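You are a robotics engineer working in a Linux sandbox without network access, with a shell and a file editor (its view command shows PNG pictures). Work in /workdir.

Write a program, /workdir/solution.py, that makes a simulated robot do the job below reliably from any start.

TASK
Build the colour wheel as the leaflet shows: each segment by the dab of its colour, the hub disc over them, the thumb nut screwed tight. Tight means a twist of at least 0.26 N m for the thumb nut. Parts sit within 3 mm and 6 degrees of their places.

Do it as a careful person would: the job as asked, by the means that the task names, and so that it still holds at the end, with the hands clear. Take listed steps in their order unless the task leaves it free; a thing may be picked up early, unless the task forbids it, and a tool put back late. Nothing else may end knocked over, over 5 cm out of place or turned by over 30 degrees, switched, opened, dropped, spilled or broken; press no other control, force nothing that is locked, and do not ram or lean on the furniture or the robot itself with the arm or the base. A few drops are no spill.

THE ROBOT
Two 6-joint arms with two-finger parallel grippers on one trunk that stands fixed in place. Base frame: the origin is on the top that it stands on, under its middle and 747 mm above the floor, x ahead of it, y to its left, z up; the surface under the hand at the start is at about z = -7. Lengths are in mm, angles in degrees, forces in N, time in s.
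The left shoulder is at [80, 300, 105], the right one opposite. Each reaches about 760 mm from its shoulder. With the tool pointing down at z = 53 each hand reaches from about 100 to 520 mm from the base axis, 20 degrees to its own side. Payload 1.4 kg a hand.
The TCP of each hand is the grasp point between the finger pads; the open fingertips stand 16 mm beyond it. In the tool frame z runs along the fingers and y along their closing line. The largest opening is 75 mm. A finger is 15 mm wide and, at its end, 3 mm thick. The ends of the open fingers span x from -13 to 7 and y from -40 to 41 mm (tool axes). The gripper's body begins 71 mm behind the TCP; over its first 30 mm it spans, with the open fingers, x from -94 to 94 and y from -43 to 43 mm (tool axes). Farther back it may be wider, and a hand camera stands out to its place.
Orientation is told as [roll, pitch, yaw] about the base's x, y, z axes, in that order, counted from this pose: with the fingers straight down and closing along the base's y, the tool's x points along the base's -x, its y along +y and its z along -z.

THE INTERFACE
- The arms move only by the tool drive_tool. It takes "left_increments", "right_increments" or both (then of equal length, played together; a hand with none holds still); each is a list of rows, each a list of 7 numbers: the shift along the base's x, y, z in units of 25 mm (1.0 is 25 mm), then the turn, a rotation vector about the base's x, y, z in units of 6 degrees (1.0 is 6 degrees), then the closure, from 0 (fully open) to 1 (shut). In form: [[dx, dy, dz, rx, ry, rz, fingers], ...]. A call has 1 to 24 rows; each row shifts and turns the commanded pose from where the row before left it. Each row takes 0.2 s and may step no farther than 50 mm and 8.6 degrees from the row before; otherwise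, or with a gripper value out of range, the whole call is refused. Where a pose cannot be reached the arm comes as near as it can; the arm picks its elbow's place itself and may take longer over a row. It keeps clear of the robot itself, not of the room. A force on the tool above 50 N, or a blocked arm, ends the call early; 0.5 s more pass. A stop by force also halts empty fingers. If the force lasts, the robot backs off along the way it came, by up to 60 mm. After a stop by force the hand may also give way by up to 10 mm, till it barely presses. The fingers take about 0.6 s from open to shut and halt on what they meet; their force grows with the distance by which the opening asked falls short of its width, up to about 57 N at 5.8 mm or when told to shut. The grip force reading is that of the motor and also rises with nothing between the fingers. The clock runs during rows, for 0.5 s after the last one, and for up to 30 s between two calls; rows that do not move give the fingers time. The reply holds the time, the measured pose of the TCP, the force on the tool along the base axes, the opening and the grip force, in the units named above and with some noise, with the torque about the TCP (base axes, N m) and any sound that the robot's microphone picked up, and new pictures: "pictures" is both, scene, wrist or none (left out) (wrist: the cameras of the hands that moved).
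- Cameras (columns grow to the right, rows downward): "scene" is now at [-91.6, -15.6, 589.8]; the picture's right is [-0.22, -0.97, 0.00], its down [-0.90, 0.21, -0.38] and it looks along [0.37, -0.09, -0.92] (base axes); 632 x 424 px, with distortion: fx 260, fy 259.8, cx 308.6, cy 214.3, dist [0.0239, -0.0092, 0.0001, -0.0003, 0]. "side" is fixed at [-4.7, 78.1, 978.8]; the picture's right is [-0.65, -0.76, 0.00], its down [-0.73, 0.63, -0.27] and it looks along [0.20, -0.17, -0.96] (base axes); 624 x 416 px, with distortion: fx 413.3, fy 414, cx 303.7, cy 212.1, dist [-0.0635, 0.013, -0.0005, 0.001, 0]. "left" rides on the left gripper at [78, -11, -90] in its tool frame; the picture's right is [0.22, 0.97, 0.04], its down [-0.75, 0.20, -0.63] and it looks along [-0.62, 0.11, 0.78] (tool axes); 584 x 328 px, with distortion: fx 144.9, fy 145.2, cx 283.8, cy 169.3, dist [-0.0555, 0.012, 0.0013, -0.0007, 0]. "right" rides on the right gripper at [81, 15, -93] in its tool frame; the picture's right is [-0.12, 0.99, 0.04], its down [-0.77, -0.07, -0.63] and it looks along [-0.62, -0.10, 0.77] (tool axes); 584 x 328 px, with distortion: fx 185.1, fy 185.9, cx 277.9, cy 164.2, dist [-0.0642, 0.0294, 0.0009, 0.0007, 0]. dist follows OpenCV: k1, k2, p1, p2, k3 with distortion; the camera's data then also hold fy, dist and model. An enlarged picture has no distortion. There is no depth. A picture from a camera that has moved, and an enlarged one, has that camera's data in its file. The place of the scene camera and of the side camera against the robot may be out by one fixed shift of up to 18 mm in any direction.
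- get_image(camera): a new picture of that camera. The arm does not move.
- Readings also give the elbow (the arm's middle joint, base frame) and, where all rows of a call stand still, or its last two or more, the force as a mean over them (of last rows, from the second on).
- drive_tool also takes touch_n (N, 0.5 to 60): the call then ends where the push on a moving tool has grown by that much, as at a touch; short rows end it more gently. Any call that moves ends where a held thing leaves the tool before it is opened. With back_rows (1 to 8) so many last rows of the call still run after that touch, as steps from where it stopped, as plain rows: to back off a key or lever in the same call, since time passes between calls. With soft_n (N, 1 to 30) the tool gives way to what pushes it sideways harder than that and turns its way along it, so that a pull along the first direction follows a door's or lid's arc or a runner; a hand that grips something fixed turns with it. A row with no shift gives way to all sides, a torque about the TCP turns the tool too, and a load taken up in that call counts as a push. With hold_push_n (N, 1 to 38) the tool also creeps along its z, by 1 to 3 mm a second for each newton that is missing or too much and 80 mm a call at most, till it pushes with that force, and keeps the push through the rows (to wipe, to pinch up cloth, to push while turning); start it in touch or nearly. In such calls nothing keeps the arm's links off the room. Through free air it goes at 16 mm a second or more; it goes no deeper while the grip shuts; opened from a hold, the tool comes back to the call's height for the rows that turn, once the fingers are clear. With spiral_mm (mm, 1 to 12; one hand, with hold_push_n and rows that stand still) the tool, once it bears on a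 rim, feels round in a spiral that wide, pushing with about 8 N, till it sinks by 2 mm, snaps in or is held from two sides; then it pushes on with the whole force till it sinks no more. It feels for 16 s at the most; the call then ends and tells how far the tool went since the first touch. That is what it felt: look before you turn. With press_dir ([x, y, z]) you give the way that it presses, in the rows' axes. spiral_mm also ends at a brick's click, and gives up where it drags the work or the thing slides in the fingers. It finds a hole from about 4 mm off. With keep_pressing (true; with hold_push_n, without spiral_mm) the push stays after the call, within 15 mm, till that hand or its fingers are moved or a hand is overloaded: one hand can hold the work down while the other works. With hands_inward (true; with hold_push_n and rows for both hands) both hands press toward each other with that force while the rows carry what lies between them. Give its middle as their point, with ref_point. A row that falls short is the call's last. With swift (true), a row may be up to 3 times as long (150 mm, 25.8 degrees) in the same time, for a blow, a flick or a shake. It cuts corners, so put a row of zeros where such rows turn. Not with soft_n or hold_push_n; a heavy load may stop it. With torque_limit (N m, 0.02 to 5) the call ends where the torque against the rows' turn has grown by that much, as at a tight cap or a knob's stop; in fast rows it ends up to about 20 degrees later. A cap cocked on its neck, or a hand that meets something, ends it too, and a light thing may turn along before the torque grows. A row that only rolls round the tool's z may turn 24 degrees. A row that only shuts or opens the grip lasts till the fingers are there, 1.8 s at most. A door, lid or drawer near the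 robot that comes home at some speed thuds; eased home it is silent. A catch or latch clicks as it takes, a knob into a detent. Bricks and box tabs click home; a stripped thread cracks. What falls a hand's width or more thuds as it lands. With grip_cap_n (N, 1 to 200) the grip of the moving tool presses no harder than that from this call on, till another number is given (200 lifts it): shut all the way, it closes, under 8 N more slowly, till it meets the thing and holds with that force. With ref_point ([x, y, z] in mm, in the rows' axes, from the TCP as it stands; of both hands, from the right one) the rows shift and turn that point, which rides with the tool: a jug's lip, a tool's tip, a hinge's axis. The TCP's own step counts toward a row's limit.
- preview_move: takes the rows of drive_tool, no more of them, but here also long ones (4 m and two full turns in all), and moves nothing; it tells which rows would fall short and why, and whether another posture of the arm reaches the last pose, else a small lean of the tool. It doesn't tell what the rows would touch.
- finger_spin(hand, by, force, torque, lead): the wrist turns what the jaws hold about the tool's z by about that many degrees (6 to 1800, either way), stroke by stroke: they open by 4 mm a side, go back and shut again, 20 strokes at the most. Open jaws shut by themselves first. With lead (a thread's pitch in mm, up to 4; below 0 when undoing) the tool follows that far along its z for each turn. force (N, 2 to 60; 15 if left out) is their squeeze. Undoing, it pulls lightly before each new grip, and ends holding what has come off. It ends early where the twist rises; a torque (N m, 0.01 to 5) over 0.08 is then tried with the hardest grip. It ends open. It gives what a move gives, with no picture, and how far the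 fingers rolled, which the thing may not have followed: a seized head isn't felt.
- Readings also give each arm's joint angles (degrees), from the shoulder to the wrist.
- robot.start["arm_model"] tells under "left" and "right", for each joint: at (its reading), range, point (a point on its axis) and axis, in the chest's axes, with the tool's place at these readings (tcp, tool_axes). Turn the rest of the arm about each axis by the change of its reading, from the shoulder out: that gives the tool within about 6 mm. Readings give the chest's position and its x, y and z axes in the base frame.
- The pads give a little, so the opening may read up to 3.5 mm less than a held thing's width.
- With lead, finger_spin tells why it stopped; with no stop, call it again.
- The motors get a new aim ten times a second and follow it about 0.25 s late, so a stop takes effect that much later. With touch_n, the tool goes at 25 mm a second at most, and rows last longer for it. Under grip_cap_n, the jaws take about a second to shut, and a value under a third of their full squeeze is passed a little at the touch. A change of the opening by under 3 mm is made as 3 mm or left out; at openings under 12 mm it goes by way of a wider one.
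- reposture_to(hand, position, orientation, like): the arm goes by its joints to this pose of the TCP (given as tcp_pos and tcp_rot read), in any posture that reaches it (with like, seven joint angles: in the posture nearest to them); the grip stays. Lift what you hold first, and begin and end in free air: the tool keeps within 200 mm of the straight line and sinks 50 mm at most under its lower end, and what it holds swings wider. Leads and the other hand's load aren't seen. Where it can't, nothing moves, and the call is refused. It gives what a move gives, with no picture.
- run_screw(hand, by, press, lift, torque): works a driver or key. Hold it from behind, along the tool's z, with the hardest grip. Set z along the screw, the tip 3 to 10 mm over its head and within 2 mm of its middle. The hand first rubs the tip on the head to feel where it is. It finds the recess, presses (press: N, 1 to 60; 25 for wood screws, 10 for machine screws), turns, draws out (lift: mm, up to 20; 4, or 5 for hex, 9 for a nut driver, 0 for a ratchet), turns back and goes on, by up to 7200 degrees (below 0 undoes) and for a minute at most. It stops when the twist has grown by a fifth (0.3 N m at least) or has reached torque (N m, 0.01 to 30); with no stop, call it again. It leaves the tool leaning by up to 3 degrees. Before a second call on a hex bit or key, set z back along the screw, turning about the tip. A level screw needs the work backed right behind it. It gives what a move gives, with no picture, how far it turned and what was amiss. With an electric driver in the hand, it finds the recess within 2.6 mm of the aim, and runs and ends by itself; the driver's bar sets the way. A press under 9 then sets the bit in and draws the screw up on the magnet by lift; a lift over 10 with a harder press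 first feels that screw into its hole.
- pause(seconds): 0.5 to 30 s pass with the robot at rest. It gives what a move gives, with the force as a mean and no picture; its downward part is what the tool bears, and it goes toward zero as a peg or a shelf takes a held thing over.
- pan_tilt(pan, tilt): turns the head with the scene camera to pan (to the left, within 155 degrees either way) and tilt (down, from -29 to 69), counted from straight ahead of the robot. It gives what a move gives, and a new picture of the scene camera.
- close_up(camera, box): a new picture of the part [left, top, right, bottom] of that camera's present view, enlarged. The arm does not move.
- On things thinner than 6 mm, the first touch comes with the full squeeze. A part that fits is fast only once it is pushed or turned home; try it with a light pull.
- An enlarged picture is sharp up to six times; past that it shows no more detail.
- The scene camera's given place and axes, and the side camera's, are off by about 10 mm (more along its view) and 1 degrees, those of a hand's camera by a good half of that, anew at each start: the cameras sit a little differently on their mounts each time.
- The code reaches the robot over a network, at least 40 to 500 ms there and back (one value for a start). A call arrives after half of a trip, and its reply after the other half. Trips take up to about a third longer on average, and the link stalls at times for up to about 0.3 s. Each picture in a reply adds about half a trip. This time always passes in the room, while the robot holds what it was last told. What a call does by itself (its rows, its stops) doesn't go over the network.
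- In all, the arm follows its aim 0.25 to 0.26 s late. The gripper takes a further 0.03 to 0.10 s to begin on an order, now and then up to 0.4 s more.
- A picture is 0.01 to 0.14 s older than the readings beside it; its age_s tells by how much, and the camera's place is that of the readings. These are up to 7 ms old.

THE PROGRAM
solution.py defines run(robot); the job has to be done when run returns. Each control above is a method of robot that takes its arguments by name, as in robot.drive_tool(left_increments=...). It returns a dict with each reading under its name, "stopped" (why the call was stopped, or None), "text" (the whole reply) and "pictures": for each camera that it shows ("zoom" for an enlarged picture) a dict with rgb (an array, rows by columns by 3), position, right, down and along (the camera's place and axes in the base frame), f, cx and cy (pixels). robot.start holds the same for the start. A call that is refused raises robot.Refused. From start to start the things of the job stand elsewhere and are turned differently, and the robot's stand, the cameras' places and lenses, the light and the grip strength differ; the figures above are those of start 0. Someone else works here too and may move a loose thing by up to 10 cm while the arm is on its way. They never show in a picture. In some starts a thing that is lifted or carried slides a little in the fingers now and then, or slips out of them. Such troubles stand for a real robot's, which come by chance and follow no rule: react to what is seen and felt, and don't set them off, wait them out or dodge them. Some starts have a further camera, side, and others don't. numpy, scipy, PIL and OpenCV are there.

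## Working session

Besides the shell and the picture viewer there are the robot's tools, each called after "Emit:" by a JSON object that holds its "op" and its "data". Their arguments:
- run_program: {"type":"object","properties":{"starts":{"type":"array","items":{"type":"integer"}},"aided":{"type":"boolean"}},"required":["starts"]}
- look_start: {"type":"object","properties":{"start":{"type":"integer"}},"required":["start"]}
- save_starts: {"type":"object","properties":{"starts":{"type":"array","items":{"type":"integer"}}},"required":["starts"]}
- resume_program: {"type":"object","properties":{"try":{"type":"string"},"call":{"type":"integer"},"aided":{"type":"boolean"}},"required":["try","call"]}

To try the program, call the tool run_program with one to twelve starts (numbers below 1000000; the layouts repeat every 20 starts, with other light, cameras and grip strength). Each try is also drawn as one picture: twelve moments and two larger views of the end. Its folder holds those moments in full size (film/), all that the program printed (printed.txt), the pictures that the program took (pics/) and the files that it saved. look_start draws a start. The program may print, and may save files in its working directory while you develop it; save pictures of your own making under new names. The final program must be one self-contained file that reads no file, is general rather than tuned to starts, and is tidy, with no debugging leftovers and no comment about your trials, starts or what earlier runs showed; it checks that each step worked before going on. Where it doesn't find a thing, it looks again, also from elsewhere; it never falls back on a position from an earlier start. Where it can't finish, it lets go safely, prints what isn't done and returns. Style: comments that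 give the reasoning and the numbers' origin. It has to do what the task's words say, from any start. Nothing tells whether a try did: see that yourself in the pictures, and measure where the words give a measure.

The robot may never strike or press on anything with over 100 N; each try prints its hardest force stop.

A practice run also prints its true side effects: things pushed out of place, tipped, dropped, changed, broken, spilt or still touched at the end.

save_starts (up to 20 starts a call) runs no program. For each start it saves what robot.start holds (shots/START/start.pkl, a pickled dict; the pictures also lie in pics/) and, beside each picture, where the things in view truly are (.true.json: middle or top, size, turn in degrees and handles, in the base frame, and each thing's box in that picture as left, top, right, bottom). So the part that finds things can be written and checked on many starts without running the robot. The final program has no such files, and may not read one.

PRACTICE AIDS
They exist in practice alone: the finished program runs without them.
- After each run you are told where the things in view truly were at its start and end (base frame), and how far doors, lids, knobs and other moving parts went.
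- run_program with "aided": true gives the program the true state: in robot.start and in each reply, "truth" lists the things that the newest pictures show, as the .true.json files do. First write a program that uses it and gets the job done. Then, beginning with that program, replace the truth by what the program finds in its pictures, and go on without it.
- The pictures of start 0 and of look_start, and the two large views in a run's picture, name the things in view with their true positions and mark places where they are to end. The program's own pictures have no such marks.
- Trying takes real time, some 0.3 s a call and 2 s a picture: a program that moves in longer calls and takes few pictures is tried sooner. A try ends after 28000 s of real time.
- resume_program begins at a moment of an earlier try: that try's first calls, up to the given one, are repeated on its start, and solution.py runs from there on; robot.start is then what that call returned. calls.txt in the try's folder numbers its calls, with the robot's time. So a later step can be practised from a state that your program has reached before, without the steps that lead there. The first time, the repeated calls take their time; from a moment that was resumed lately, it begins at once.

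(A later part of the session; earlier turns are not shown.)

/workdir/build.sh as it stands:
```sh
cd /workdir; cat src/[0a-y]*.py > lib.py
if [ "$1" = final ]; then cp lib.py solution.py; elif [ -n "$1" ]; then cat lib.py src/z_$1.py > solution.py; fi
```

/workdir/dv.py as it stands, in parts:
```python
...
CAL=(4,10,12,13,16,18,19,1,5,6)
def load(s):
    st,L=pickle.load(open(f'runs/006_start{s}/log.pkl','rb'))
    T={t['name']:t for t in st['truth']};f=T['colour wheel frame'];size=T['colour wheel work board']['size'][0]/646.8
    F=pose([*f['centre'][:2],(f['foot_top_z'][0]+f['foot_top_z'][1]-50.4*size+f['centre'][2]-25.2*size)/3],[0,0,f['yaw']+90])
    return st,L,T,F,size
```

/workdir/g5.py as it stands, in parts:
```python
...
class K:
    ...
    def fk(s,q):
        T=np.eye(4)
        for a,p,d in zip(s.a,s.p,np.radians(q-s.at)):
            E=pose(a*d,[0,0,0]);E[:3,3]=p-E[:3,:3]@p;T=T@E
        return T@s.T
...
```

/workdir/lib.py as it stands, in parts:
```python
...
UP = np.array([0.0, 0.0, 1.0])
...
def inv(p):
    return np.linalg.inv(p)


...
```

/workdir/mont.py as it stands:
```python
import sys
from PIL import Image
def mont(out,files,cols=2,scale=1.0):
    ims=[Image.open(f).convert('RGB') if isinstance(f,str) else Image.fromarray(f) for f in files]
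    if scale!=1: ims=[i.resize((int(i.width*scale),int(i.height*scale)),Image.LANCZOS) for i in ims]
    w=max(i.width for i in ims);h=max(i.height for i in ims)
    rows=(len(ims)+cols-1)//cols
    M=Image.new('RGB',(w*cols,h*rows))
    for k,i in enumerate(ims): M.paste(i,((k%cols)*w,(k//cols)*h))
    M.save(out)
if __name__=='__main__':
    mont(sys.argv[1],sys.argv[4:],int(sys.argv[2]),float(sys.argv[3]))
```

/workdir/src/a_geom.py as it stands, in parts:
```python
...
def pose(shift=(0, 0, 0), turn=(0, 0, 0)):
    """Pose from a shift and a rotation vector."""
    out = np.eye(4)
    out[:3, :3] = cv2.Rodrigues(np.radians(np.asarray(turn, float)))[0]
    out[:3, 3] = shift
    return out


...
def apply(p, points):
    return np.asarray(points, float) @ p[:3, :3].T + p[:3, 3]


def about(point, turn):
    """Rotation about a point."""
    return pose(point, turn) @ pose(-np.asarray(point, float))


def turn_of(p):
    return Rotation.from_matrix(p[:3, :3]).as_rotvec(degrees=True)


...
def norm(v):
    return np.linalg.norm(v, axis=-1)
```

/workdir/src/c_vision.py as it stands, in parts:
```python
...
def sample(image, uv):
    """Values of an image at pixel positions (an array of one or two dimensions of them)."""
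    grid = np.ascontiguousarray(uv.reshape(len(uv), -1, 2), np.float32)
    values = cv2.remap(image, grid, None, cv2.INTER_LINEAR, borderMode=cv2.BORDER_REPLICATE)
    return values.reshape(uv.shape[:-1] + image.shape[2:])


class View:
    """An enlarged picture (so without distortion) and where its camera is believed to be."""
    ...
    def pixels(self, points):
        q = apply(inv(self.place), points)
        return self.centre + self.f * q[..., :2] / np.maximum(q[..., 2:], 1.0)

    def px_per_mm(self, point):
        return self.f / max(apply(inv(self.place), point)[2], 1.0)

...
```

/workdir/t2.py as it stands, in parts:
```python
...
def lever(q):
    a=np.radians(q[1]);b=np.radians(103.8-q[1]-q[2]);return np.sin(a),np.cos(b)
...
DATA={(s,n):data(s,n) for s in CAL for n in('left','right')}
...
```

View /tmp/a.png

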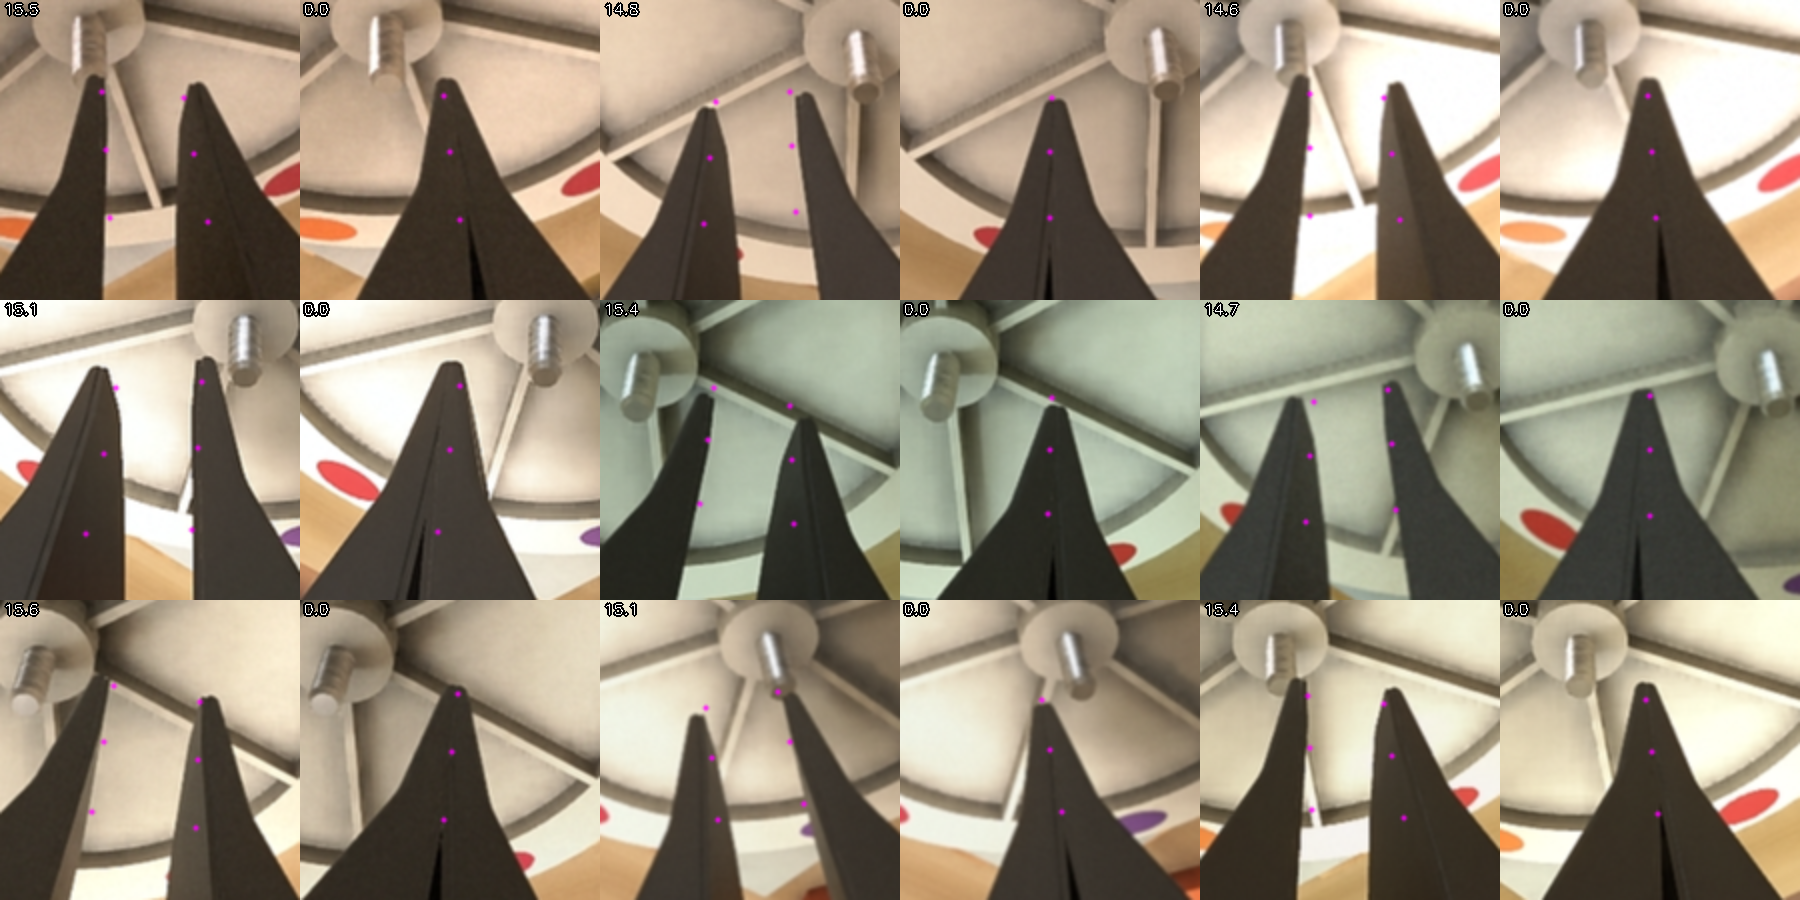

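```bash
cd /workdir; cat >> src/c_vision.py <<'E'
def find_fingertip(view, tool, tip):
    """Pixel of a fingertip that stands dark against the frame, or None.

    A patch along the finger is split into dark and light; the tip is the middle of
    the last 1.5 mm of the dark wedge that comes in from the hand's side."""
    centre, behind = view.pixels(apply(tool, [tip, tip - 10 * UP]))
    ahead = (centre - behind) / norm(centre - behind)
    axes = np.array([ahead, [-ahead[1], ahead[0]]]) * view.px_per_mm(apply(tool, tip))
    grey = view.rgb.max(2)
    for half, step in ((24, 0.3), (5, 0.08)):
        grid = np.moveaxis(np.mgrid[-half:half:step, -half:half:step], 0, -1)
        patch = sample(grey, centre + grid @ axes)
        rear = patch[:len(patch) // 8]
        low = np.percentile(rear, 8)
        level = low + (0.3 if half > 10 else 0.45) * (np.median(patch[len(patch) // 2:]) - low)
        dark = cv2.morphologyEx((patch < level).astype(np.uint8), cv2.MORPH_OPEN, np.ones((5, 5)))
        labels = cv2.connectedComponents(dark)[1]
        counts = np.bincount(labels[0], minlength=2)[1:]
        wedge = grid[labels == 1 + counts.argmax()]
        if not counts.any() or wedge[:, 0].max() > half - 1:
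            return None
        end = wedge[wedge[:, 0] > wedge[:, 0].max() - 1.5]
        centre = centre + end.mean(0) @ axes
    return centre if 1.5 < np.ptp(end[:, 1]) < 6 else None


E
cat > t4.py <<'E'
from t2 import *
TI={};ims=[]
for s in CAL:
    st,L,T,F,size=load(s)
    for n in('left','right'):
        M=DATA[s,n][1];o=[];miss=0
        for l in L:
            if l['tag'] in('fing','frame') and l['hand']==n:
                v=View(l['r']['pictures']['zoom'],M,1);w=l['last'][n+'_opening']
                if w<5:continue
                if w>74:w=75
                for sg in(-1,1):
                    u=find_fingertip(v,np.eye(4),np.array([0,sg*(w/2+1.3),16]))
                    if u is None:miss+=1
                    else:o.append((sg,w,*((u-v.centre)/v.f),l['tag']=='fing'))
        TI[s,n]=o=np.array(o)
        e=np.concatenate([norm(a[:,2:4]-np.median(a[:,2:4],0))*135 for a in [o[(o[:,0]==sg)&(o[:,1]==75)] for sg in(-1,1)]])
        print(s,n[0],miss,np.sort(e)[[len(e)//2,-3,-2,-1]],end=' | ')
sig=np.r_[1,1,1.5,2.5,2.5,2.5,[6]*3,[.5]*3,[8]*3,1,1,0,.002,1,1,[0]*6,.3]
X={};R=[];print()
for key in TI:
    k,M,D,F,size,sd=DATA[key];o=TI[key]
    sg2=np.r_[sig,3,.5]
    def res(x,raw=False):
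        y=x*sg2;out=[];MM=pose(y[6:9])@M@pose(turn=y[9:12])
        for q,C,Z in D:
            l=lever(q);qq=q+y[:6]+np.r_[0,y[19]*(l[0]-.5),y[20]*(l[1]-.95),0,0,0]
            Z=Z.copy();Z[:3,3]*=1+y[18]
            W=pose(y[12:15])@about(k.p[0],y[15:18])@k.fk(qq)@MM@Z
            out.append(np.r_[W[:3,3]-F[:3,3],turn_of(W@inv(F))-[0,0,y[27]]])
        q=apply(inv(MM),np.c_[o[:,0]*0+y[28],o[:,0]*(o[:,1]/2+1.3+y[29]),o[:,0]*0+15.5]);e=(q[:,:2]/q[:,2:]-o[:,2:4])*135
        if raw:return e,MM
        return np.r_[(np.array(out)/[.4,.4,.3,.1,.1,.15]).ravel(),x,np.arcsinh(e.ravel()/.3)]
    r=least_squares(res,np.zeros(30),method='lm');y=r.x*sg2;e,MM=res(r.x,True);X[key]=MM;R.append(y)
    print(key,'mount',y[6:12],'tip',y[28:],'narrow',e[o[:,1]<30].ravel())
print(np.mean(R,0),'\n',np.std(R,0));pickle.dump(X,open('/tmp/t4.pkl','wb'))
E
sh build.sh; python3 t4.py
```

```text
4 l 2 [0.09 0.84 2.75 3.27] | 4 r 1 [0.1  0.26 0.26 5.4 ] | 10 l 0 [ 0.15  0.32  4.75 12.46] | 10 r 4 [0.05 0.1  0.18 0.62] | 12 l 3 [0.08 0.24 0.26 0.27] | 12 r 1 [ 0.1   0.19  0.34 20.05] | 13 l 1 [0.08 0.35 5.2  5.5 ] | 13 r 2 [0.21 4.08 4.92 5.21] | 16 l 0 [0.04 0.16 0.17 0.35] | 16 r 0 [0.07 0.11 0.13 1.15] | 18 l 1 [0.18 0.43 0.46 1.45] | 18 r 0 [0.09 0.15 0.19 0.24] | 19 l 3 [0.08 0.32 1.26 3.46] | 19 r 1 [0.08 0.21 0.5  0.89] | 1 l 4 [0.13 0.26 0.3  3.24] | 1 r 2 [0.11 0.22 0.31 1.63] | 5 l 4 [ 0.07  0.33  0.4  10.98] | 5 r 2 [0.06 0.11 0.11 0.19] | 6 l 2 [0.06 0.12 0.12 0.23] | 6 r 5 [0.11 0.21 0.63 0.79] | 
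(4, 'left') mount [ 1.18 -2.35  2.14  0.4  -0.25 -0.2 ] tip [5.17 0.16] narrow [-0.09  0.04 -0.23 -0.03]
(4, 'right') mount [ 0.14  0.23  3.19 -0.59 -0.02  0.13] tip [3.6  0.96] narrow [-0.53  0.08  0.62  0.  ]
(10, 'left') mount [ 1.61 -0.25  0.29  0.31  0.35  0.52] tip [4.96 0.49] narrow [-0.13  0.11 -0.   -0.01]
(10, 'right') mount [-5.31  5.82 13.3  -0.19  0.03  0.34] tip [5.26 0.28] narrow [-0.    0.02  0.09  0.01]
(12, 'left') mount [-1.45  4.1   3.52 -0.15  0.09 -0.13] tip [3.89 0.95] narrow [-0.7  -0.01  4.55  3.63]
(12, 'right') mount [ 0.3   6.24  0.05 -0.04 -0.12  0.36] tip [5.17 0.51] narrow [-0.03  0.17  0.1   0.24]
(13, 'left') mount [-4.11  9.61  6.7   0.42 -0.07 -0.49] tip [3.77 1.19] narrow [-21.83  -4.01]
(13, 'right') mount [ 8.48 -3.15 -6.4  -0.06 -0.41  0.3 ] tip [4.34 0.92] narrow [-0.35  0.05 17.75 -4.  ]
(16, 'left') mount [ 5.35  2.66 -6.52 -0.13 -0.33  0.16] tip [3.29 0.89] narrow [-0.63 -0.01  0.24  0.03]
(16, 'right') mount [ 5.54  7.4  -5.47 -0.41 -0.18  0.05] tip [4.32 0.44] narrow [-0.03  0.07  0.18  0.08]
(18, 'left') mount [ 1.78 -0.31 -4.72 -0.87 -0.27 -0.37] tip [4.51 0.56] narrow [-0.23 -0.17]
(18, 'right') mount [-1.95  3.67 -1.93 -0.33 -0.41 -0.24] tip [5.25 0.36] narrow [ 0.05  0.01 -0.    0.04]
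(19, 'left') mount [-2.73 -4.25  2.12  0.29 -0.02 -0.16] tip [5.54 0.26] narrow [-0.06  0.11 -0.21 -0.09]
(19, 'right') mount [ 2.56  4.3  -8.19 -0.14  0.55 -0.51] tip [5.38 0.56] narrow [-0.12  0.17  0.1  -0.08]
(1, 'left') mount [12.61 -1.46 -2.86 -0.2  -0.04  0.34] tip [4.42 0.84] narrow [0.24 0.11]
(1, 'right') mount [ 6.95  6.71 -3.9  -0.11 -0.31  0.82] tip [3.22 0.99] narrow [-0.44  0.13  0.52 -0.04]
(5, 'left') mount [-3.26 -4.67  3.9   0.08  0.25 -0.64] tip [4.75 0.32] narrow [-0.06  0.17 -0.05  0.12]
(5, 'right') mount [ 1.57  5.87  3.24 -0.31 -0.08 -0.65] tip [3.79 0.54] narrow [-0.23 -0.12  0.33 -0.01]
(6, 'left') mount [-5.31  5.81  4.48  0.45  0.24 -0.46] tip [5.06 0.43] narrow [-0.19  0.18]
(6, 'right') mount [-13.06  -3.5    0.2   -0.2    0.05   0.01] tip [5.79 0.32] narrow [-0.04 -0.02  0.09  0.07]
[-0.06 -0.18  0.29  0.26  0.08 -0.71  0.54  2.12  0.16 -0.09 -0.05 -0.04  1.64 -0.34 -0.6  -0.02 -0.43  0.   -0.    0.14  0.03  0.    0.    0.    0.    0.    0.   -0.02  4.57  0.6 ] 
 [0.47 0.35 1.03 1.75 1.68 2.36 5.55 4.29 5.14 0.33 0.25 0.4  8.49 3.79 4.16 0.75 0.31 0.   0.   0.31 0.2  0.   0.   0.   0.   0.   0.   0.07 0.76 0.29]
```

```bash
cd /workdir && ls -la . src runs && cat build.sh && cat src/a_geom.py src/b_shapes.py
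```

```text
.:
total 132
drwxr-xr-x  7 agent agent  4096 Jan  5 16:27 .
drwxr-xr-x 22 root  root   4096 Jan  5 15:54 ..
-rw-r--r--  1 agent agent   154 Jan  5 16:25 build.sh
-rw-r--r--  1 agent agent  1201 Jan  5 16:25 dv.py
-rw-r--r--  1 agent agent  1798 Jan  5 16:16 g1.py
-rw-r--r--  1 agent agent  1780 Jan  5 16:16 g2.py
-rw-r--r--  1 agent agent  2493 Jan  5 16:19 g3.py
-rw-r--r--  1 agent agent  1302 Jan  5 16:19 g4.py
-rw-r--r--  1 agent agent  1350 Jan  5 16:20 g5.py
-rw-r--r--  1 agent agent   366 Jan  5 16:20 g6.py
-rw-r--r--  1 agent agent   493 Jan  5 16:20 g7.py
-rw-r--r--  1 agent agent  3025 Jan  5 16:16 geo.py
-rw-r--r--  1 agent agent 16904 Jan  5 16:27 lib.py
-rw-r--r--  1 agent agent   583 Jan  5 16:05 mont.py
drwxr-xr-x  2 agent agent  4096 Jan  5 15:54 pics
drwxr-xr-x 16 agent agent  4096 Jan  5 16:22 runs
drwxr-xr-x 22 agent agent  4096 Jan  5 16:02 shots
-rw-r--r--  1 agent agent  4742 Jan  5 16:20 solution.py
drwxr-xr-x  2 agent agent  4096 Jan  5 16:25 src
drwxr-xr-x  3 agent agent  4096 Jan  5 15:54 start0
-rw-r--r--  1 agent agent   498 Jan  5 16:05 summ.py
-rw-r--r--  1 agent agent   677 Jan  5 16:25 t1.py
-rw-r--r--  1 agent agent  2095 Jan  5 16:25 t2.py
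-rw-r--r--  1 agent agent  1981 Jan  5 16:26 t3.py
-rw-r--r--  1 agent agent  1857 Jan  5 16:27 t4.py
-rw-r--r--  1 agent agent   527 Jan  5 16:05 v1.py
-rw-r--r--  1 agent agent   338 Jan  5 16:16 v2.py
-rw-r--r--  1 agent agent   669 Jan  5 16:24 v3.py

runs:
total 64
drwxr-xr-x 16 agent agent 4096 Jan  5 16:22 .
drwxr-xr-x  7 agent agent 4096 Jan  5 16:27 ..
drwxr-xr-x  3 agent agent 4096 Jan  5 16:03 002_start1
drwxr-xr-x  4 agent agent 4096 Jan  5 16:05 003_start0
drwxr-xr-x  4 agent agent 4096 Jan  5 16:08 004_start0
drwxr-xr-x  4 agent agent 4096 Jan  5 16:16 005_start0
drwxr-xr-x  4 agent agent 4096 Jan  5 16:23 006_start1
drwxr-xr-x  4 agent agent 4096 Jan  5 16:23 006_start10
drwxr-xr-x  4 agent agent 4096 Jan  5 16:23 006_start12
drwxr-xr-x  4 agent agent 4096 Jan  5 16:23 006_start13
drwxr-xr-x  4 agent agent 4096 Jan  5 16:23 006_start16
drwxr-xr-x  4 agent agent 4096 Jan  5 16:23 006_start18
drwxr-xr-x  4 agent agent 4096 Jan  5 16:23 006_start19
drwxr-xr-x  4 agent agent 4096 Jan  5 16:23 006_start4
drwxr-xr-x  4 agent agent 4096 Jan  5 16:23 006_start5
drwxr-xr-x  4 agent agent 4096 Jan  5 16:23 006_start6

src:
total 32
drwxr-xr-x 2 agent agent 4096 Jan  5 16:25 .
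drwxr-xr-x 7 agent agent 4096 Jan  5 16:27 ..
-rw-r--r-- 1 agent agent 1200 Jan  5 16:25 a_geom.py
-rw-r--r-- 1 agent agent 5714 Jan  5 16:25 b_shapes.py
-rw-r--r-- 1 agent agent 9990 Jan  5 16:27 c_vision.py
cd /workdir; cat src/[0a-y]*.py > lib.py
if [ "$1" = final ]; then cp lib.py solution.py; elif [ -n "$1" ]; then cat lib.py src/z_$1.py > solution.py; fi
import cv2
import numpy as np
from scipy.optimize import least_squares
from scipy.spatial.transform import Rotation

# ---------------------------------------------------------------- poses
# A pose is a 4 x 4 matrix. Lengths are in mm and angles in degrees throughout.

UP = np.array([0.0, 0.0, 1.0])


def pose(shift=(0, 0, 0), turn=(0, 0, 0)):
    """Pose from a shift and a rotation vector."""
    out = np.eye(4)
    out[:3, :3] = cv2.Rodrigues(np.radians(np.asarray(turn, float)))[0]
    out[:3, 3] = shift
    return out


def yawed(angle):
    return pose(turn=(0, 0, angle))


def inv(p):
    return np.linalg.inv(p)


def apply(p, points):
    return np.asarray(points, float) @ p[:3, :3].T + p[:3, 3]


def about(point, turn):
    """Rotation about a point."""
    return pose(point, turn) @ pose(-np.asarray(point, float))


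def turn_of(p):
    return Rotation.from_matrix(p[:3, :3]).as_rotvec(degrees=True)


def yaw_of(p):
    return np.degrees(np.arctan2(p[1, 0] - p[0, 1], p[0, 0] + p[1, 1]))


def tilt_of(p):
    return np.degrees(np.arccos(np.clip(abs(p[2, 2]), 0, 1)))


def wrap(angle):
    return (angle + 180) % 360 - 180


def norm(v):
    return np.linalg.norm(v, axis=-1)


# ---------------------------------------------------------------- the kit's shapes
# Sizes are measured from enlarged pictures, for a frame 200 mm square. The whole kit
# differs from that by one factor, which the calibration finds.

COLOURS = ("red", "orange", "yellow", "green", "blue", "purple")  # the leaflet's order
DAB_ANGLE = {c: -60.0 * i for i, c in enumerate(COLOURS)}  # clockwise, as on the leaflet

# Frame: origin on the board under the stud, x toward the red dab.
FRAME_HALF, BASE_Z, FLOOR_Z, RIB_Z, RING_Z = 100.0, 17.0, 17.5, 25.0, 25.5
RING_IN, RING_OUT, RIB_HALF = 80.55, 98.5, 1.45
DAB_R, DAB_ALONG, DAB_ACROSS, DAB_Z = 89.6, 12.0, 6.0, 25.8
BOSS_R, BOSS_Z, STUD_Z = 13.3, 29.7, 50.5
# Segment: origin on its underside at the middle of its arc's circle, x toward the arc.
SEG_R, SEG_THICK, SEG_CORNER, SEG_TIP = 79.25, 11.1, (69.5, 38.0), (13.9, 5.9)
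KNOB_X, KNOB_R, KNOB_Z = 54.2, 6.95, 29.1
SEG_SEAT = 0.65  # this far out from the stud, a segment has even play all round
# Disc and nut: origin in the middle of the underside.
DISC_R, DISC_THICK, DISC_HOLE, DISC_REST = 25.0, 8.7, 5.0, 6.8
NUT_R, NUT_Z, COLLAR_R, COLLAR_Z = 14.0, 19.5, 8.5, 7.0


def arc(radius, z, n, centre=(0, 0), span=(0, 360), across=None):
    """Rows of point, tangent and outward normal along a level circle or ellipse."""
    a = np.radians(span[0] + (span[1] - span[0]) * (np.arange(n) + 0.5) / n)
    c, s, zero, ry = np.cos(a), np.sin(a), np.zeros(n), across or radius
    rows = np.c_[centre[0] + radius * c, centre[1] + ry * s, zero + z,
                 -radius * s, ry * c, zero, ry * c, radius * s, zero]
    rows[:, 3:] /= norm(rows[:, 3:6])[:, None]
    return rows


def line(a, b, z, n):
    """The same rows along a level line; outward is to its right."""
    a, b = np.array(a, float), np.array(b, float)
    dx, dy = (b - a) / norm(b - a)
    points = a + np.outer((np.arange(n) + 0.5) / n, b - a)
    return np.c_[points, np.tile([z, dx, dy, 0, dy, -dx, 0], (n, 1))]


def flanks(radius, z0, z1, eye, n, centre=(0, 0)):
    """The same rows along the two side outlines of an upright cylinder."""
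    to_eye = eye[:2] - centre
    graze = np.arccos(min(1.0, radius / norm(to_eye)))
    rows = []
    for a in np.arctan2(to_eye[1], to_eye[0]) + np.array([-graze, graze]):
        c, s = np.cos(a), np.sin(a)
        rows += [[centre[0] + radius * c, centre[1] + radius * s, z, 0, 0, 1, c, s, 0]
                 for z in np.linspace(z0, z1, n)]
    return np.array(rows)


def turned(rows, angle):
    return (rows.reshape(-1, 3) @ yawed(angle)[:3, :3].T).reshape(rows.shape)


def raised(rows, dz):
    return rows + np.r_[0, 0, dz, np.zeros(6)]


def facing(rows, eye):
    """How far the eye stands in front of the wall that belongs to each row."""
    return ((eye - rows[:, :3]) * rows[:, 6:]).sum(1)


def prism(foot, height, eye):
    """Outline of a prism as the eye sees it, and its top edges inside that outline."""
    front = facing(foot, eye)
    top = raised(foot, height)
    return np.vstack([foot[front > 0], top[front <= 0]]), top[front > 0.25 * norm(eye)]


class Frame:
    """edges(eye) gives the edges where the colour changes, then all other sharp ones."""
    middle = np.array([0, 0, RING_Z])
    dab = arc(DAB_ACROSS, DAB_Z, 20, (DAB_R, 0), across=DAB_ALONG)

    def edges(self, eye):
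        rib = np.vstack([line((20, y), (74, y), RIB_Z, 7) for y in (-RIB_HALF, RIB_HALF)])
        corner = np.vstack([line((FRAME_HALF, y), (FRAME_HALF, 1.5 * y), BASE_Z, 4)
                            for y in (-64, 64)])
        others = [arc(RING_IN, RING_Z, 60), arc(RING_OUT, RING_Z, 72), arc(BOSS_R, BOSS_Z, 18)]
        others += [turned(rib, a) for a in range(30, 360, 60)]
        others += [turned(corner, a) for a in range(0, 360, 90)]
        return np.vstack([turned(self.dab, a) for a in DAB_ANGLE.values()]), np.vstack(others)


class Segment:
    middle = np.array([KNOB_X, 0, SEG_THICK])
    rest_z, width = 0.0, 2 * KNOB_R

    def __init__(self):
        (cx, cy), (tx, ty) = SEG_CORNER, SEG_TIP
        half = np.degrees(np.arctan2(cy, cx))
        self.foot = np.vstack([line((tx, -ty), (cx, -cy), 0, 22),
                               arc(SEG_R, 0, 26, span=(-half, half)),
                               line((cx, cy), (tx, ty), 0, 22), line((tx, ty), (tx, -ty), 0, 4)])
        knob = arc(KNOB_R, SEG_THICK, 12, (KNOB_X, 0))
        self.solids = [np.vstack([self.foot, raised(self.foot, SEG_THICK)])[:, :3],
                       np.vstack([knob, raised(knob, KNOB_Z - SEG_THICK)])[:, :3]]

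    def edges(self, eye):
        outline, inner = prism(self.foot, SEG_THICK, eye)
        root = arc(KNOB_R, SEG_THICK, 16, (KNOB_X, 0))
        sides = flanks(KNOB_R, SEG_THICK + 2, KNOB_Z - 3, eye, 4, (KNOB_X, 0))
        return outline, np.vstack([inner, root[facing(root, eye) > 0], sides])


class Disc:
    middle = np.array([0, 0, DISC_THICK / 2])
    rest_z, width = DISC_REST, 2 * DISC_R
    foot = arc(DISC_R, 0, 60)
    solids = [np.vstack([foot, raised(foot, DISC_THICK)])[:, :3]]

    def edges(self, eye):
        outline, inner = prism(self.foot, DISC_THICK, eye)
        return outline, np.vstack([inner, arc(DISC_HOLE, DISC_THICK, 20)])


class Nut:
    middle = np.array([0, 0, (COLLAR_Z + NUT_Z) / 2])
    rest_z, width = 0.0, 2 * NUT_R
    foot = arc(NUT_R, COLLAR_Z, 48)
    solids = [np.vstack([arc(COLLAR_R, 0, 12), foot, raised(foot, NUT_Z - COLLAR_Z)])[:, :3]]

    def edges(self, eye):
        outline, inner = prism(self.foot, NUT_Z - COLLAR_Z, eye)
        return np.vstack([outline, flanks(NUT_R, COLLAR_Z + 2, NUT_Z - 2, eye, 3)]), inner


FRAME = Frame()
SHAPES = {**dict.fromkeys(COLOURS, Segment()), "disc": Disc(), "nut": Nut()}
```

```bash
cd /workdir && cat src/c_vision.py dv.py g5.py
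```

```text
# ---------------------------------------------------------------- seeing

def tint_of(rgb):
    """Colour without brightness, as a complex number: its angle is the hue.

    The 30 grey levels added to the sum keep the grain of dark places from counting."""
    r, g, b = np.moveaxis(np.asarray(rgb, np.float32), -1, 0)
    return ((2 * r - g - b) / np.sqrt(6) + 1j * (g - b) / np.sqrt(2)) / (r + g + b + 30)


def camera_pose(picture):
    out = pose(picture["position"])
    axes = np.array([picture["right"], picture["down"], picture["along"]]).T
    out[:3, :3] = Rotation.from_matrix(axes).as_matrix()
    return out


def sample(image, uv):
    """Values of an image at pixel positions (an array of one or two dimensions of them)."""
    grid = np.ascontiguousarray(uv.reshape(len(uv), -1, 2), np.float32)
    values = cv2.remap(image, grid, None, cv2.INTER_LINEAR, borderMode=cv2.BORDER_REPLICATE)
    return values.reshape(uv.shape[:-1] + image.shape[2:])


class View:
    """An enlarged picture (so without distortion) and where its camera is believed to be."""

    def __init__(self, picture, place, size):
        self.rgb = cv2.GaussianBlur(np.asarray(picture["rgb"], np.float32), (0, 0), 0.7)
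        self.tint = tint_of(cv2.GaussianBlur(self.rgb, (0, 0), 0.8))
        self.f, self.centre = picture["f"], np.array([picture["cx"], picture["cy"]])
        self.place, self.size = place, size
        self.clear = np.zeros(self.tint.shape, np.float32)  # 0 where something is in the way
        self.clear[3:-3, 3:-3] = 1

    def pixels(self, points):
        q = apply(inv(self.place), points)
        return self.centre + self.f * q[..., :2] / np.maximum(q[..., 2:], 1.0)

    def px_per_mm(self, point):
        return self.f / max(apply(inv(self.place), point)[2], 1.0)

    def hull(self, points, grow=0):
        """Mask of what a convex solid covers, widened by some pixels."""
        mask = np.zeros(self.clear.shape, np.uint8)
        corners = cv2.convexHull(np.clip(self.pixels(points), -1e4, 1e4).round().astype(np.int32))
        cv2.fillConvexPoly(mask, corners, 1)
        if grow >= 1:
            cv2.polylines(mask, [corners], True, 1, int(2 * grow))
        return mask > 0

    def hide(self, points, margin):
        self.clear[self.hull(points, 2 + margin * self.px_per_mm(points.mean(0)))] = 0

    def hide_part(self, shape, where, margin=1.0):
        for solid in shape.solids:
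            self.hide(apply(where, solid * self.size), margin)

    def edge_lines(self, rows, where):
        """The visible ones of a shape's edge rows: points, pixels and outward normals."""
        points = apply(where, rows[:, :3] * self.size)
        uv = self.pixels(points)
        along = self.pixels(points + 0.05 * rows[:, 3:6] @ where[:3, :3].T) - uv
        out = self.pixels(points + 0.05 * rows[:, 6:] @ where[:3, :3].T) - uv
        normal = along[:, ::-1] * [1, -1] / (norm(along)[:, None] + 1e-9)
        normal *= np.where((normal * out).sum(1) < 0, -1, 1)[:, None]
        seen = sample(self.clear, uv) > 0.99
        return rows[seen, :3] * self.size, uv[seen], normal[seen]

    def nearest_edges(self, image, uv, normal, reach, weak, falling):
        """Offset along each normal to the likeliest edge within reach, and its weight."""
        steps = np.arange(-np.ceil(reach) - 1.5, np.ceil(reach) + 1.6, 0.5)
        grid = uv[:, None] + normal[:, None] * steps[:, None]
        profile = sample(image, grid)
        drop = profile[:, :-2] - profile[:, 2:]
        slope = drop if falling else norm(drop)
        before, at, after = slope[:, :-2], slope[:, 1:-1], slope[:, 2:]
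        steps = steps[2:-2]
        peak = (at >= before) & (at > after) & (at > weak) & (sample(self.clear, grid)[:, 2:-2] > 0.99)
        merit = peak * np.sqrt(np.abs(at)) * np.exp(-(steps / reach) ** 2)
        pick = (np.arange(len(uv)), merit.argmax(1))
        bend = np.minimum(before[pick] - 2 * at[pick] + after[pick], -1e-9)
        offset = steps[pick[1]] + np.clip(0.25 * (before[pick] - after[pick]) / bend, -0.25, 0.25)
        return offset, peak[pick] * np.clip(at[pick] / (3 * weak), 0, 1)


def fit_pose(view, shape, start, likeness, reach, doubt, expected=None):
    """Fit a shape's edges to the picture, beginning within `reach` mm of them.

    The first rounds follow the outline in `likeness` (high where the shape's colour is),
    which shadows and side faces don't disturb; the last ones take every sharp edge.
    `doubt` holds the spreads of shift and turn (base axes) about the expected pose.
    Returns the pose and the share of its outline that the picture bears out."""
    where, middle = start, shape.middle * view.size
    expected = start if expected is None else expected
    scale = view.px_per_mm(apply(start, middle))
    rounds = [(max(reach * scale * k, 2.5), True) for k in (1, 1, 0.6, 0.4, 0.25, 0.15)]
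    rounds += [(2.0, False), (1.5, False), (1.5, False)]
    prior = np.diag(1 / np.asarray(doubt, float) ** 2)
    support = 0.0
    for pixels, by_colour in rounds:
        outline, others = shape.edges(apply(inv(where), view.place[:3, 3]) / view.size)
        points, uv, normal = view.edge_lines(outline if by_colour else np.vstack([outline, others]), where)
        if len(points) < 12:
            return where, 0.0
        image, weak = (likeness, 0.03) if by_colour else (view.rgb, 3.0)
        offset, weight = view.nearest_edges(image, uv, normal, pixels, weak, by_colour)
        found = uv + normal * offset[:, None]
        spread = pixels / 4
        for _ in range(4):
            world, pivot = apply(where, points), apply(where, middle)
            uv = view.pixels(world)
            miss = ((found - uv) * normal).sum(1)
            by_shift = np.stack([((view.pixels(world + 0.01 * e) - uv) * normal).sum(1) / 0.01
                                 for e in np.eye(3)], 1)
            slopes = np.c_[by_shift, np.radians(np.cross(world - pivot, by_shift))]
            w = weight / (1 + (miss / spread) ** 2) / (2 * spread) ** 2
            drift = np.r_[pivot - apply(expected, middle), turn_of(where @ inv(expected))]
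            step = np.linalg.solve((slopes.T * w) @ slopes + prior, (slopes.T * w) @ miss - prior @ drift)
            where = pose(step[:3]) @ about(pivot, step[3:]) @ where
        if by_colour:
            support = float(np.mean((weight > 0) & (np.abs(miss) < max(1.2, 0.6 * scale))))
    return where, support


def search_pose(view, start, middle, points, merit, doubt, tries=3000):
    """The pose near `start` whose projected points have most merit (cross-entropy search)."""
    rng = np.random.default_rng(0)
    pivot = apply(start, middle * view.size)
    arms = apply(start, points * view.size) - pivot
    doubt = np.asarray(doubt, float)
    steps = rng.normal(size=(tries, 6)) * doubt
    for shrink in (0.4, 0.25, 0.15, 0.08, 0.04, 0):
        turns = Rotation.from_rotvec(steps[:, 3:], degrees=True).as_matrix()
        world = pivot + steps[:, None, :3] + arms @ turns.transpose(0, 2, 1)
        best = steps[np.argsort(-merit(view.pixels(world)))[:25]]
        steps = np.vstack([best, np.repeat(best, 24, 0) + rng.normal(size=(600, 6)) * doubt * shrink])
    return pose(best[0, :3]) @ about(pivot, best[0, 3:]) @ start


# Hues of the six paints against a neutral ground, as angles of tint_of.
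PAINT_HUE = dict(zip(COLOURS, (-3, 22, 48, 140, 213, 280)))


def painted(view):
    """How much more colourful each pixel is than the frame's cream, 0 to 1."""
    return np.clip((np.abs(view.tint - (0.012 + 0.02j)) - 0.03) / 0.12, 0, 1).astype(np.float32)


def search_frame(view, start, doubt, tries=12000):
    """Rough pose of the frame: each dab on its paint, with plain ring on both sides of it."""
    blur = 2.5 * view.px_per_mm(start[:3, 3])
    paint = painted(view)
    hue = np.degrees(np.angle(view.tint - (0.012 + 0.02j)))
    maps = [paint * np.exp(-(wrap(hue - PAINT_HUE[c]) / 25) ** 2) for c in COLOURS]
    bright = np.clip(view.rgb.mean(2) / np.percentile(view.rgb, 90) * 4 - 1.6, 0, 1)
    *maps, plain = [cv2.GaussianBlur((m * view.clear).astype(np.float32), (0, 0), blur)
                    for m in maps + [(1 - paint) * bright]]
    spots = [(DAB_R, 0), (DAB_R, -16), (DAB_R, 16), (DAB_R - 18, 0)]
    points = np.array([apply(yawed(DAB_ANGLE[c] + a), (r, 0, DAB_Z)) for c in COLOURS for r, a in spots])

    def merit(uv):
        ring = sample(plain, uv).reshape(len(uv), 6, 4)[:, :, 1:].mean(2)
        return sum(np.sqrt(sample(m, uv[:, 4 * i])) * ring[:, i] for i, m in enumerate(maps))

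    return search_pose(view, start, FRAME.middle, points, merit, doubt, tries)


def find_fingertip(view, tool, tip):
    """Pixel of a fingertip that stands dark against the frame, or None.

    A patch along the finger is split into dark and light; the tip is the middle of
    the last 1.5 mm of the dark wedge that comes in from the hand's side."""
    centre, behind = view.pixels(apply(tool, [tip, tip - 10 * UP]))
    ahead = (centre - behind) / norm(centre - behind)
    axes = np.array([ahead, [-ahead[1], ahead[0]]]) * view.px_per_mm(apply(tool, tip))
    grey = view.rgb.max(2)
    for half, step in ((24, 0.3), (5, 0.08)):
        grid = np.moveaxis(np.mgrid[-half:half:step, -half:half:step], 0, -1)
        patch = sample(grey, centre + grid @ axes)
        rear = patch[:len(patch) // 8]
        low = np.percentile(rear, 8)
        level = low + (0.3 if half > 10 else 0.45) * (np.median(patch[len(patch) // 2:]) - low)
        dark = cv2.morphologyEx((patch < level).astype(np.uint8), cv2.MORPH_OPEN, np.ones((5, 5)))
        labels = cv2.connectedComponents(dark)[1]
        counts = np.bincount(labels[0], minlength=2)[1:]
        wedge = grid[labels == 1 + counts.argmax()]
        if not counts.any() or wedge[:, 0].max() > half - 1:
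            return None
        end = wedge[wedge[:, 0] > wedge[:, 0].max() - 1.5]
        centre = centre + end.mean(0) @ axes
    return centre if 1.5 < np.ptp(end[:, 1]) < 6 else None


from lib import *
import pickle
from mont import mont
np.set_printoptions(precision=2,suppress=True,linewidth=200)
def overlay(view,items,k=1.0,mask=True):
    im=np.clip(view.rgb,0,255).astype(np.uint8).copy()
    if mask:
        e=cv2.morphologyEx((view.clear>.5).astype(np.uint8),cv2.MORPH_GRADIENT,np.ones((2,2)))>0;im[e]=(0,255,255)
    im=cv2.resize(im,None,fx=k,fy=k,interpolation=cv2.INTER_CUBIC if k>1 else cv2.INTER_AREA)
    for shape,where in items:
        rows=np.vstack(shape.edges(apply(inv(where),view.place[:3,3])/view.size))
        for u in (view.edge_lines(rows,where)[1]+.5)*k-.5: cv2.circle(im,tuple(np.round(u*16).astype(int).tolist()),12,(255,0,255),-1,cv2.LINE_AA,4)
    return im
def label(im,t):
    cv2.putText(im,t,(3,14),0,.5,(0,0,0),3);cv2.putText(im,t,(3,14),0,.5,(255,255,255),1);return im
CAL=(4,10,12,13,16,18,19,1,5,6)
def load(s):
    st,L=pickle.load(open(f'runs/006_start{s}/log.pkl','rb'))
    T={t['name']:t for t in st['truth']};f=T['colour wheel frame'];size=T['colour wheel work board']['size'][0]/646.8
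    F=pose([*f['centre'][:2],(f['foot_top_z'][0]+f['foot_top_z'][1]-50.4*size+f['centre'][2]-25.2*size)/3],[0,0,f['yaw']+90])
    return st,L,T,F,size
from geo import *
st,L=pickle.load(open('runs/005_start0/log.pkl','rb'))
DOWN=np.diag([-1.,1,-1])
class K:
    def __init__(s,st,n):
        m=st['arm_model'][n];J=[0,1,3,4,5,6]
        s.at=np.array(m['at'])[J];s.p=np.array(m['point'])[J]+st['chest position'];s.a=np.array(m['axis'])[J]
        s.T=np.eye(4);s.T[:3,:3]=Rot.from_matrix(np.array(m['tool_axes']).T).as_matrix();s.T[:3,3]=np.array(m['tcp'])+st['chest position']
    def fk(s,q):
        T=np.eye(4)
        for a,p,d in zip(s.a,s.p,np.radians(q-s.at)):
            E=pose(a*d,[0,0,0]);E[:3,3]=p-E[:3,:3]@p;T=T@E
        return T@s.T
    def ik(s,T,q):
        def r(q):
            F=s.fk(q);return np.r_[F[:3,3]-T[:3,3],Rot.from_matrix(F[:3,:3]@T[:3,:3].T).as_rotvec()*200]
        return least_squares(r,q).x
def P(p,rpy):
    T=np.eye(4);T[:3,:3]=Rot.from_euler('xyz',rpy,degrees=True).as_matrix()@DOWN;T[:3,3]=p;return T
if __name__=='__main__':
  k=K(st,'left');np.set_printoptions(precision=2,suppress=True,linewidth=200);qp=0
  for l in L[:75]:
    if 'p' in l and l['hand']=='left':
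        r=l['r'];q=np.delete(r['left_joint angles'],2);T=P(r['left_tcp_pos'],r['left_tcp_rot'])
        qa=k.ik(T,q);qc=k.ik(P(l['p'],l['rpy']),q)
        if l['tag']!='dither':print(l['tag'][:4],(k.fk(q)-T)[:3,3] if l['tag']=='view' else '','dcmd',(qc-qp)[:4],'err',(qa-qc)[:4])
        qp=qc
```

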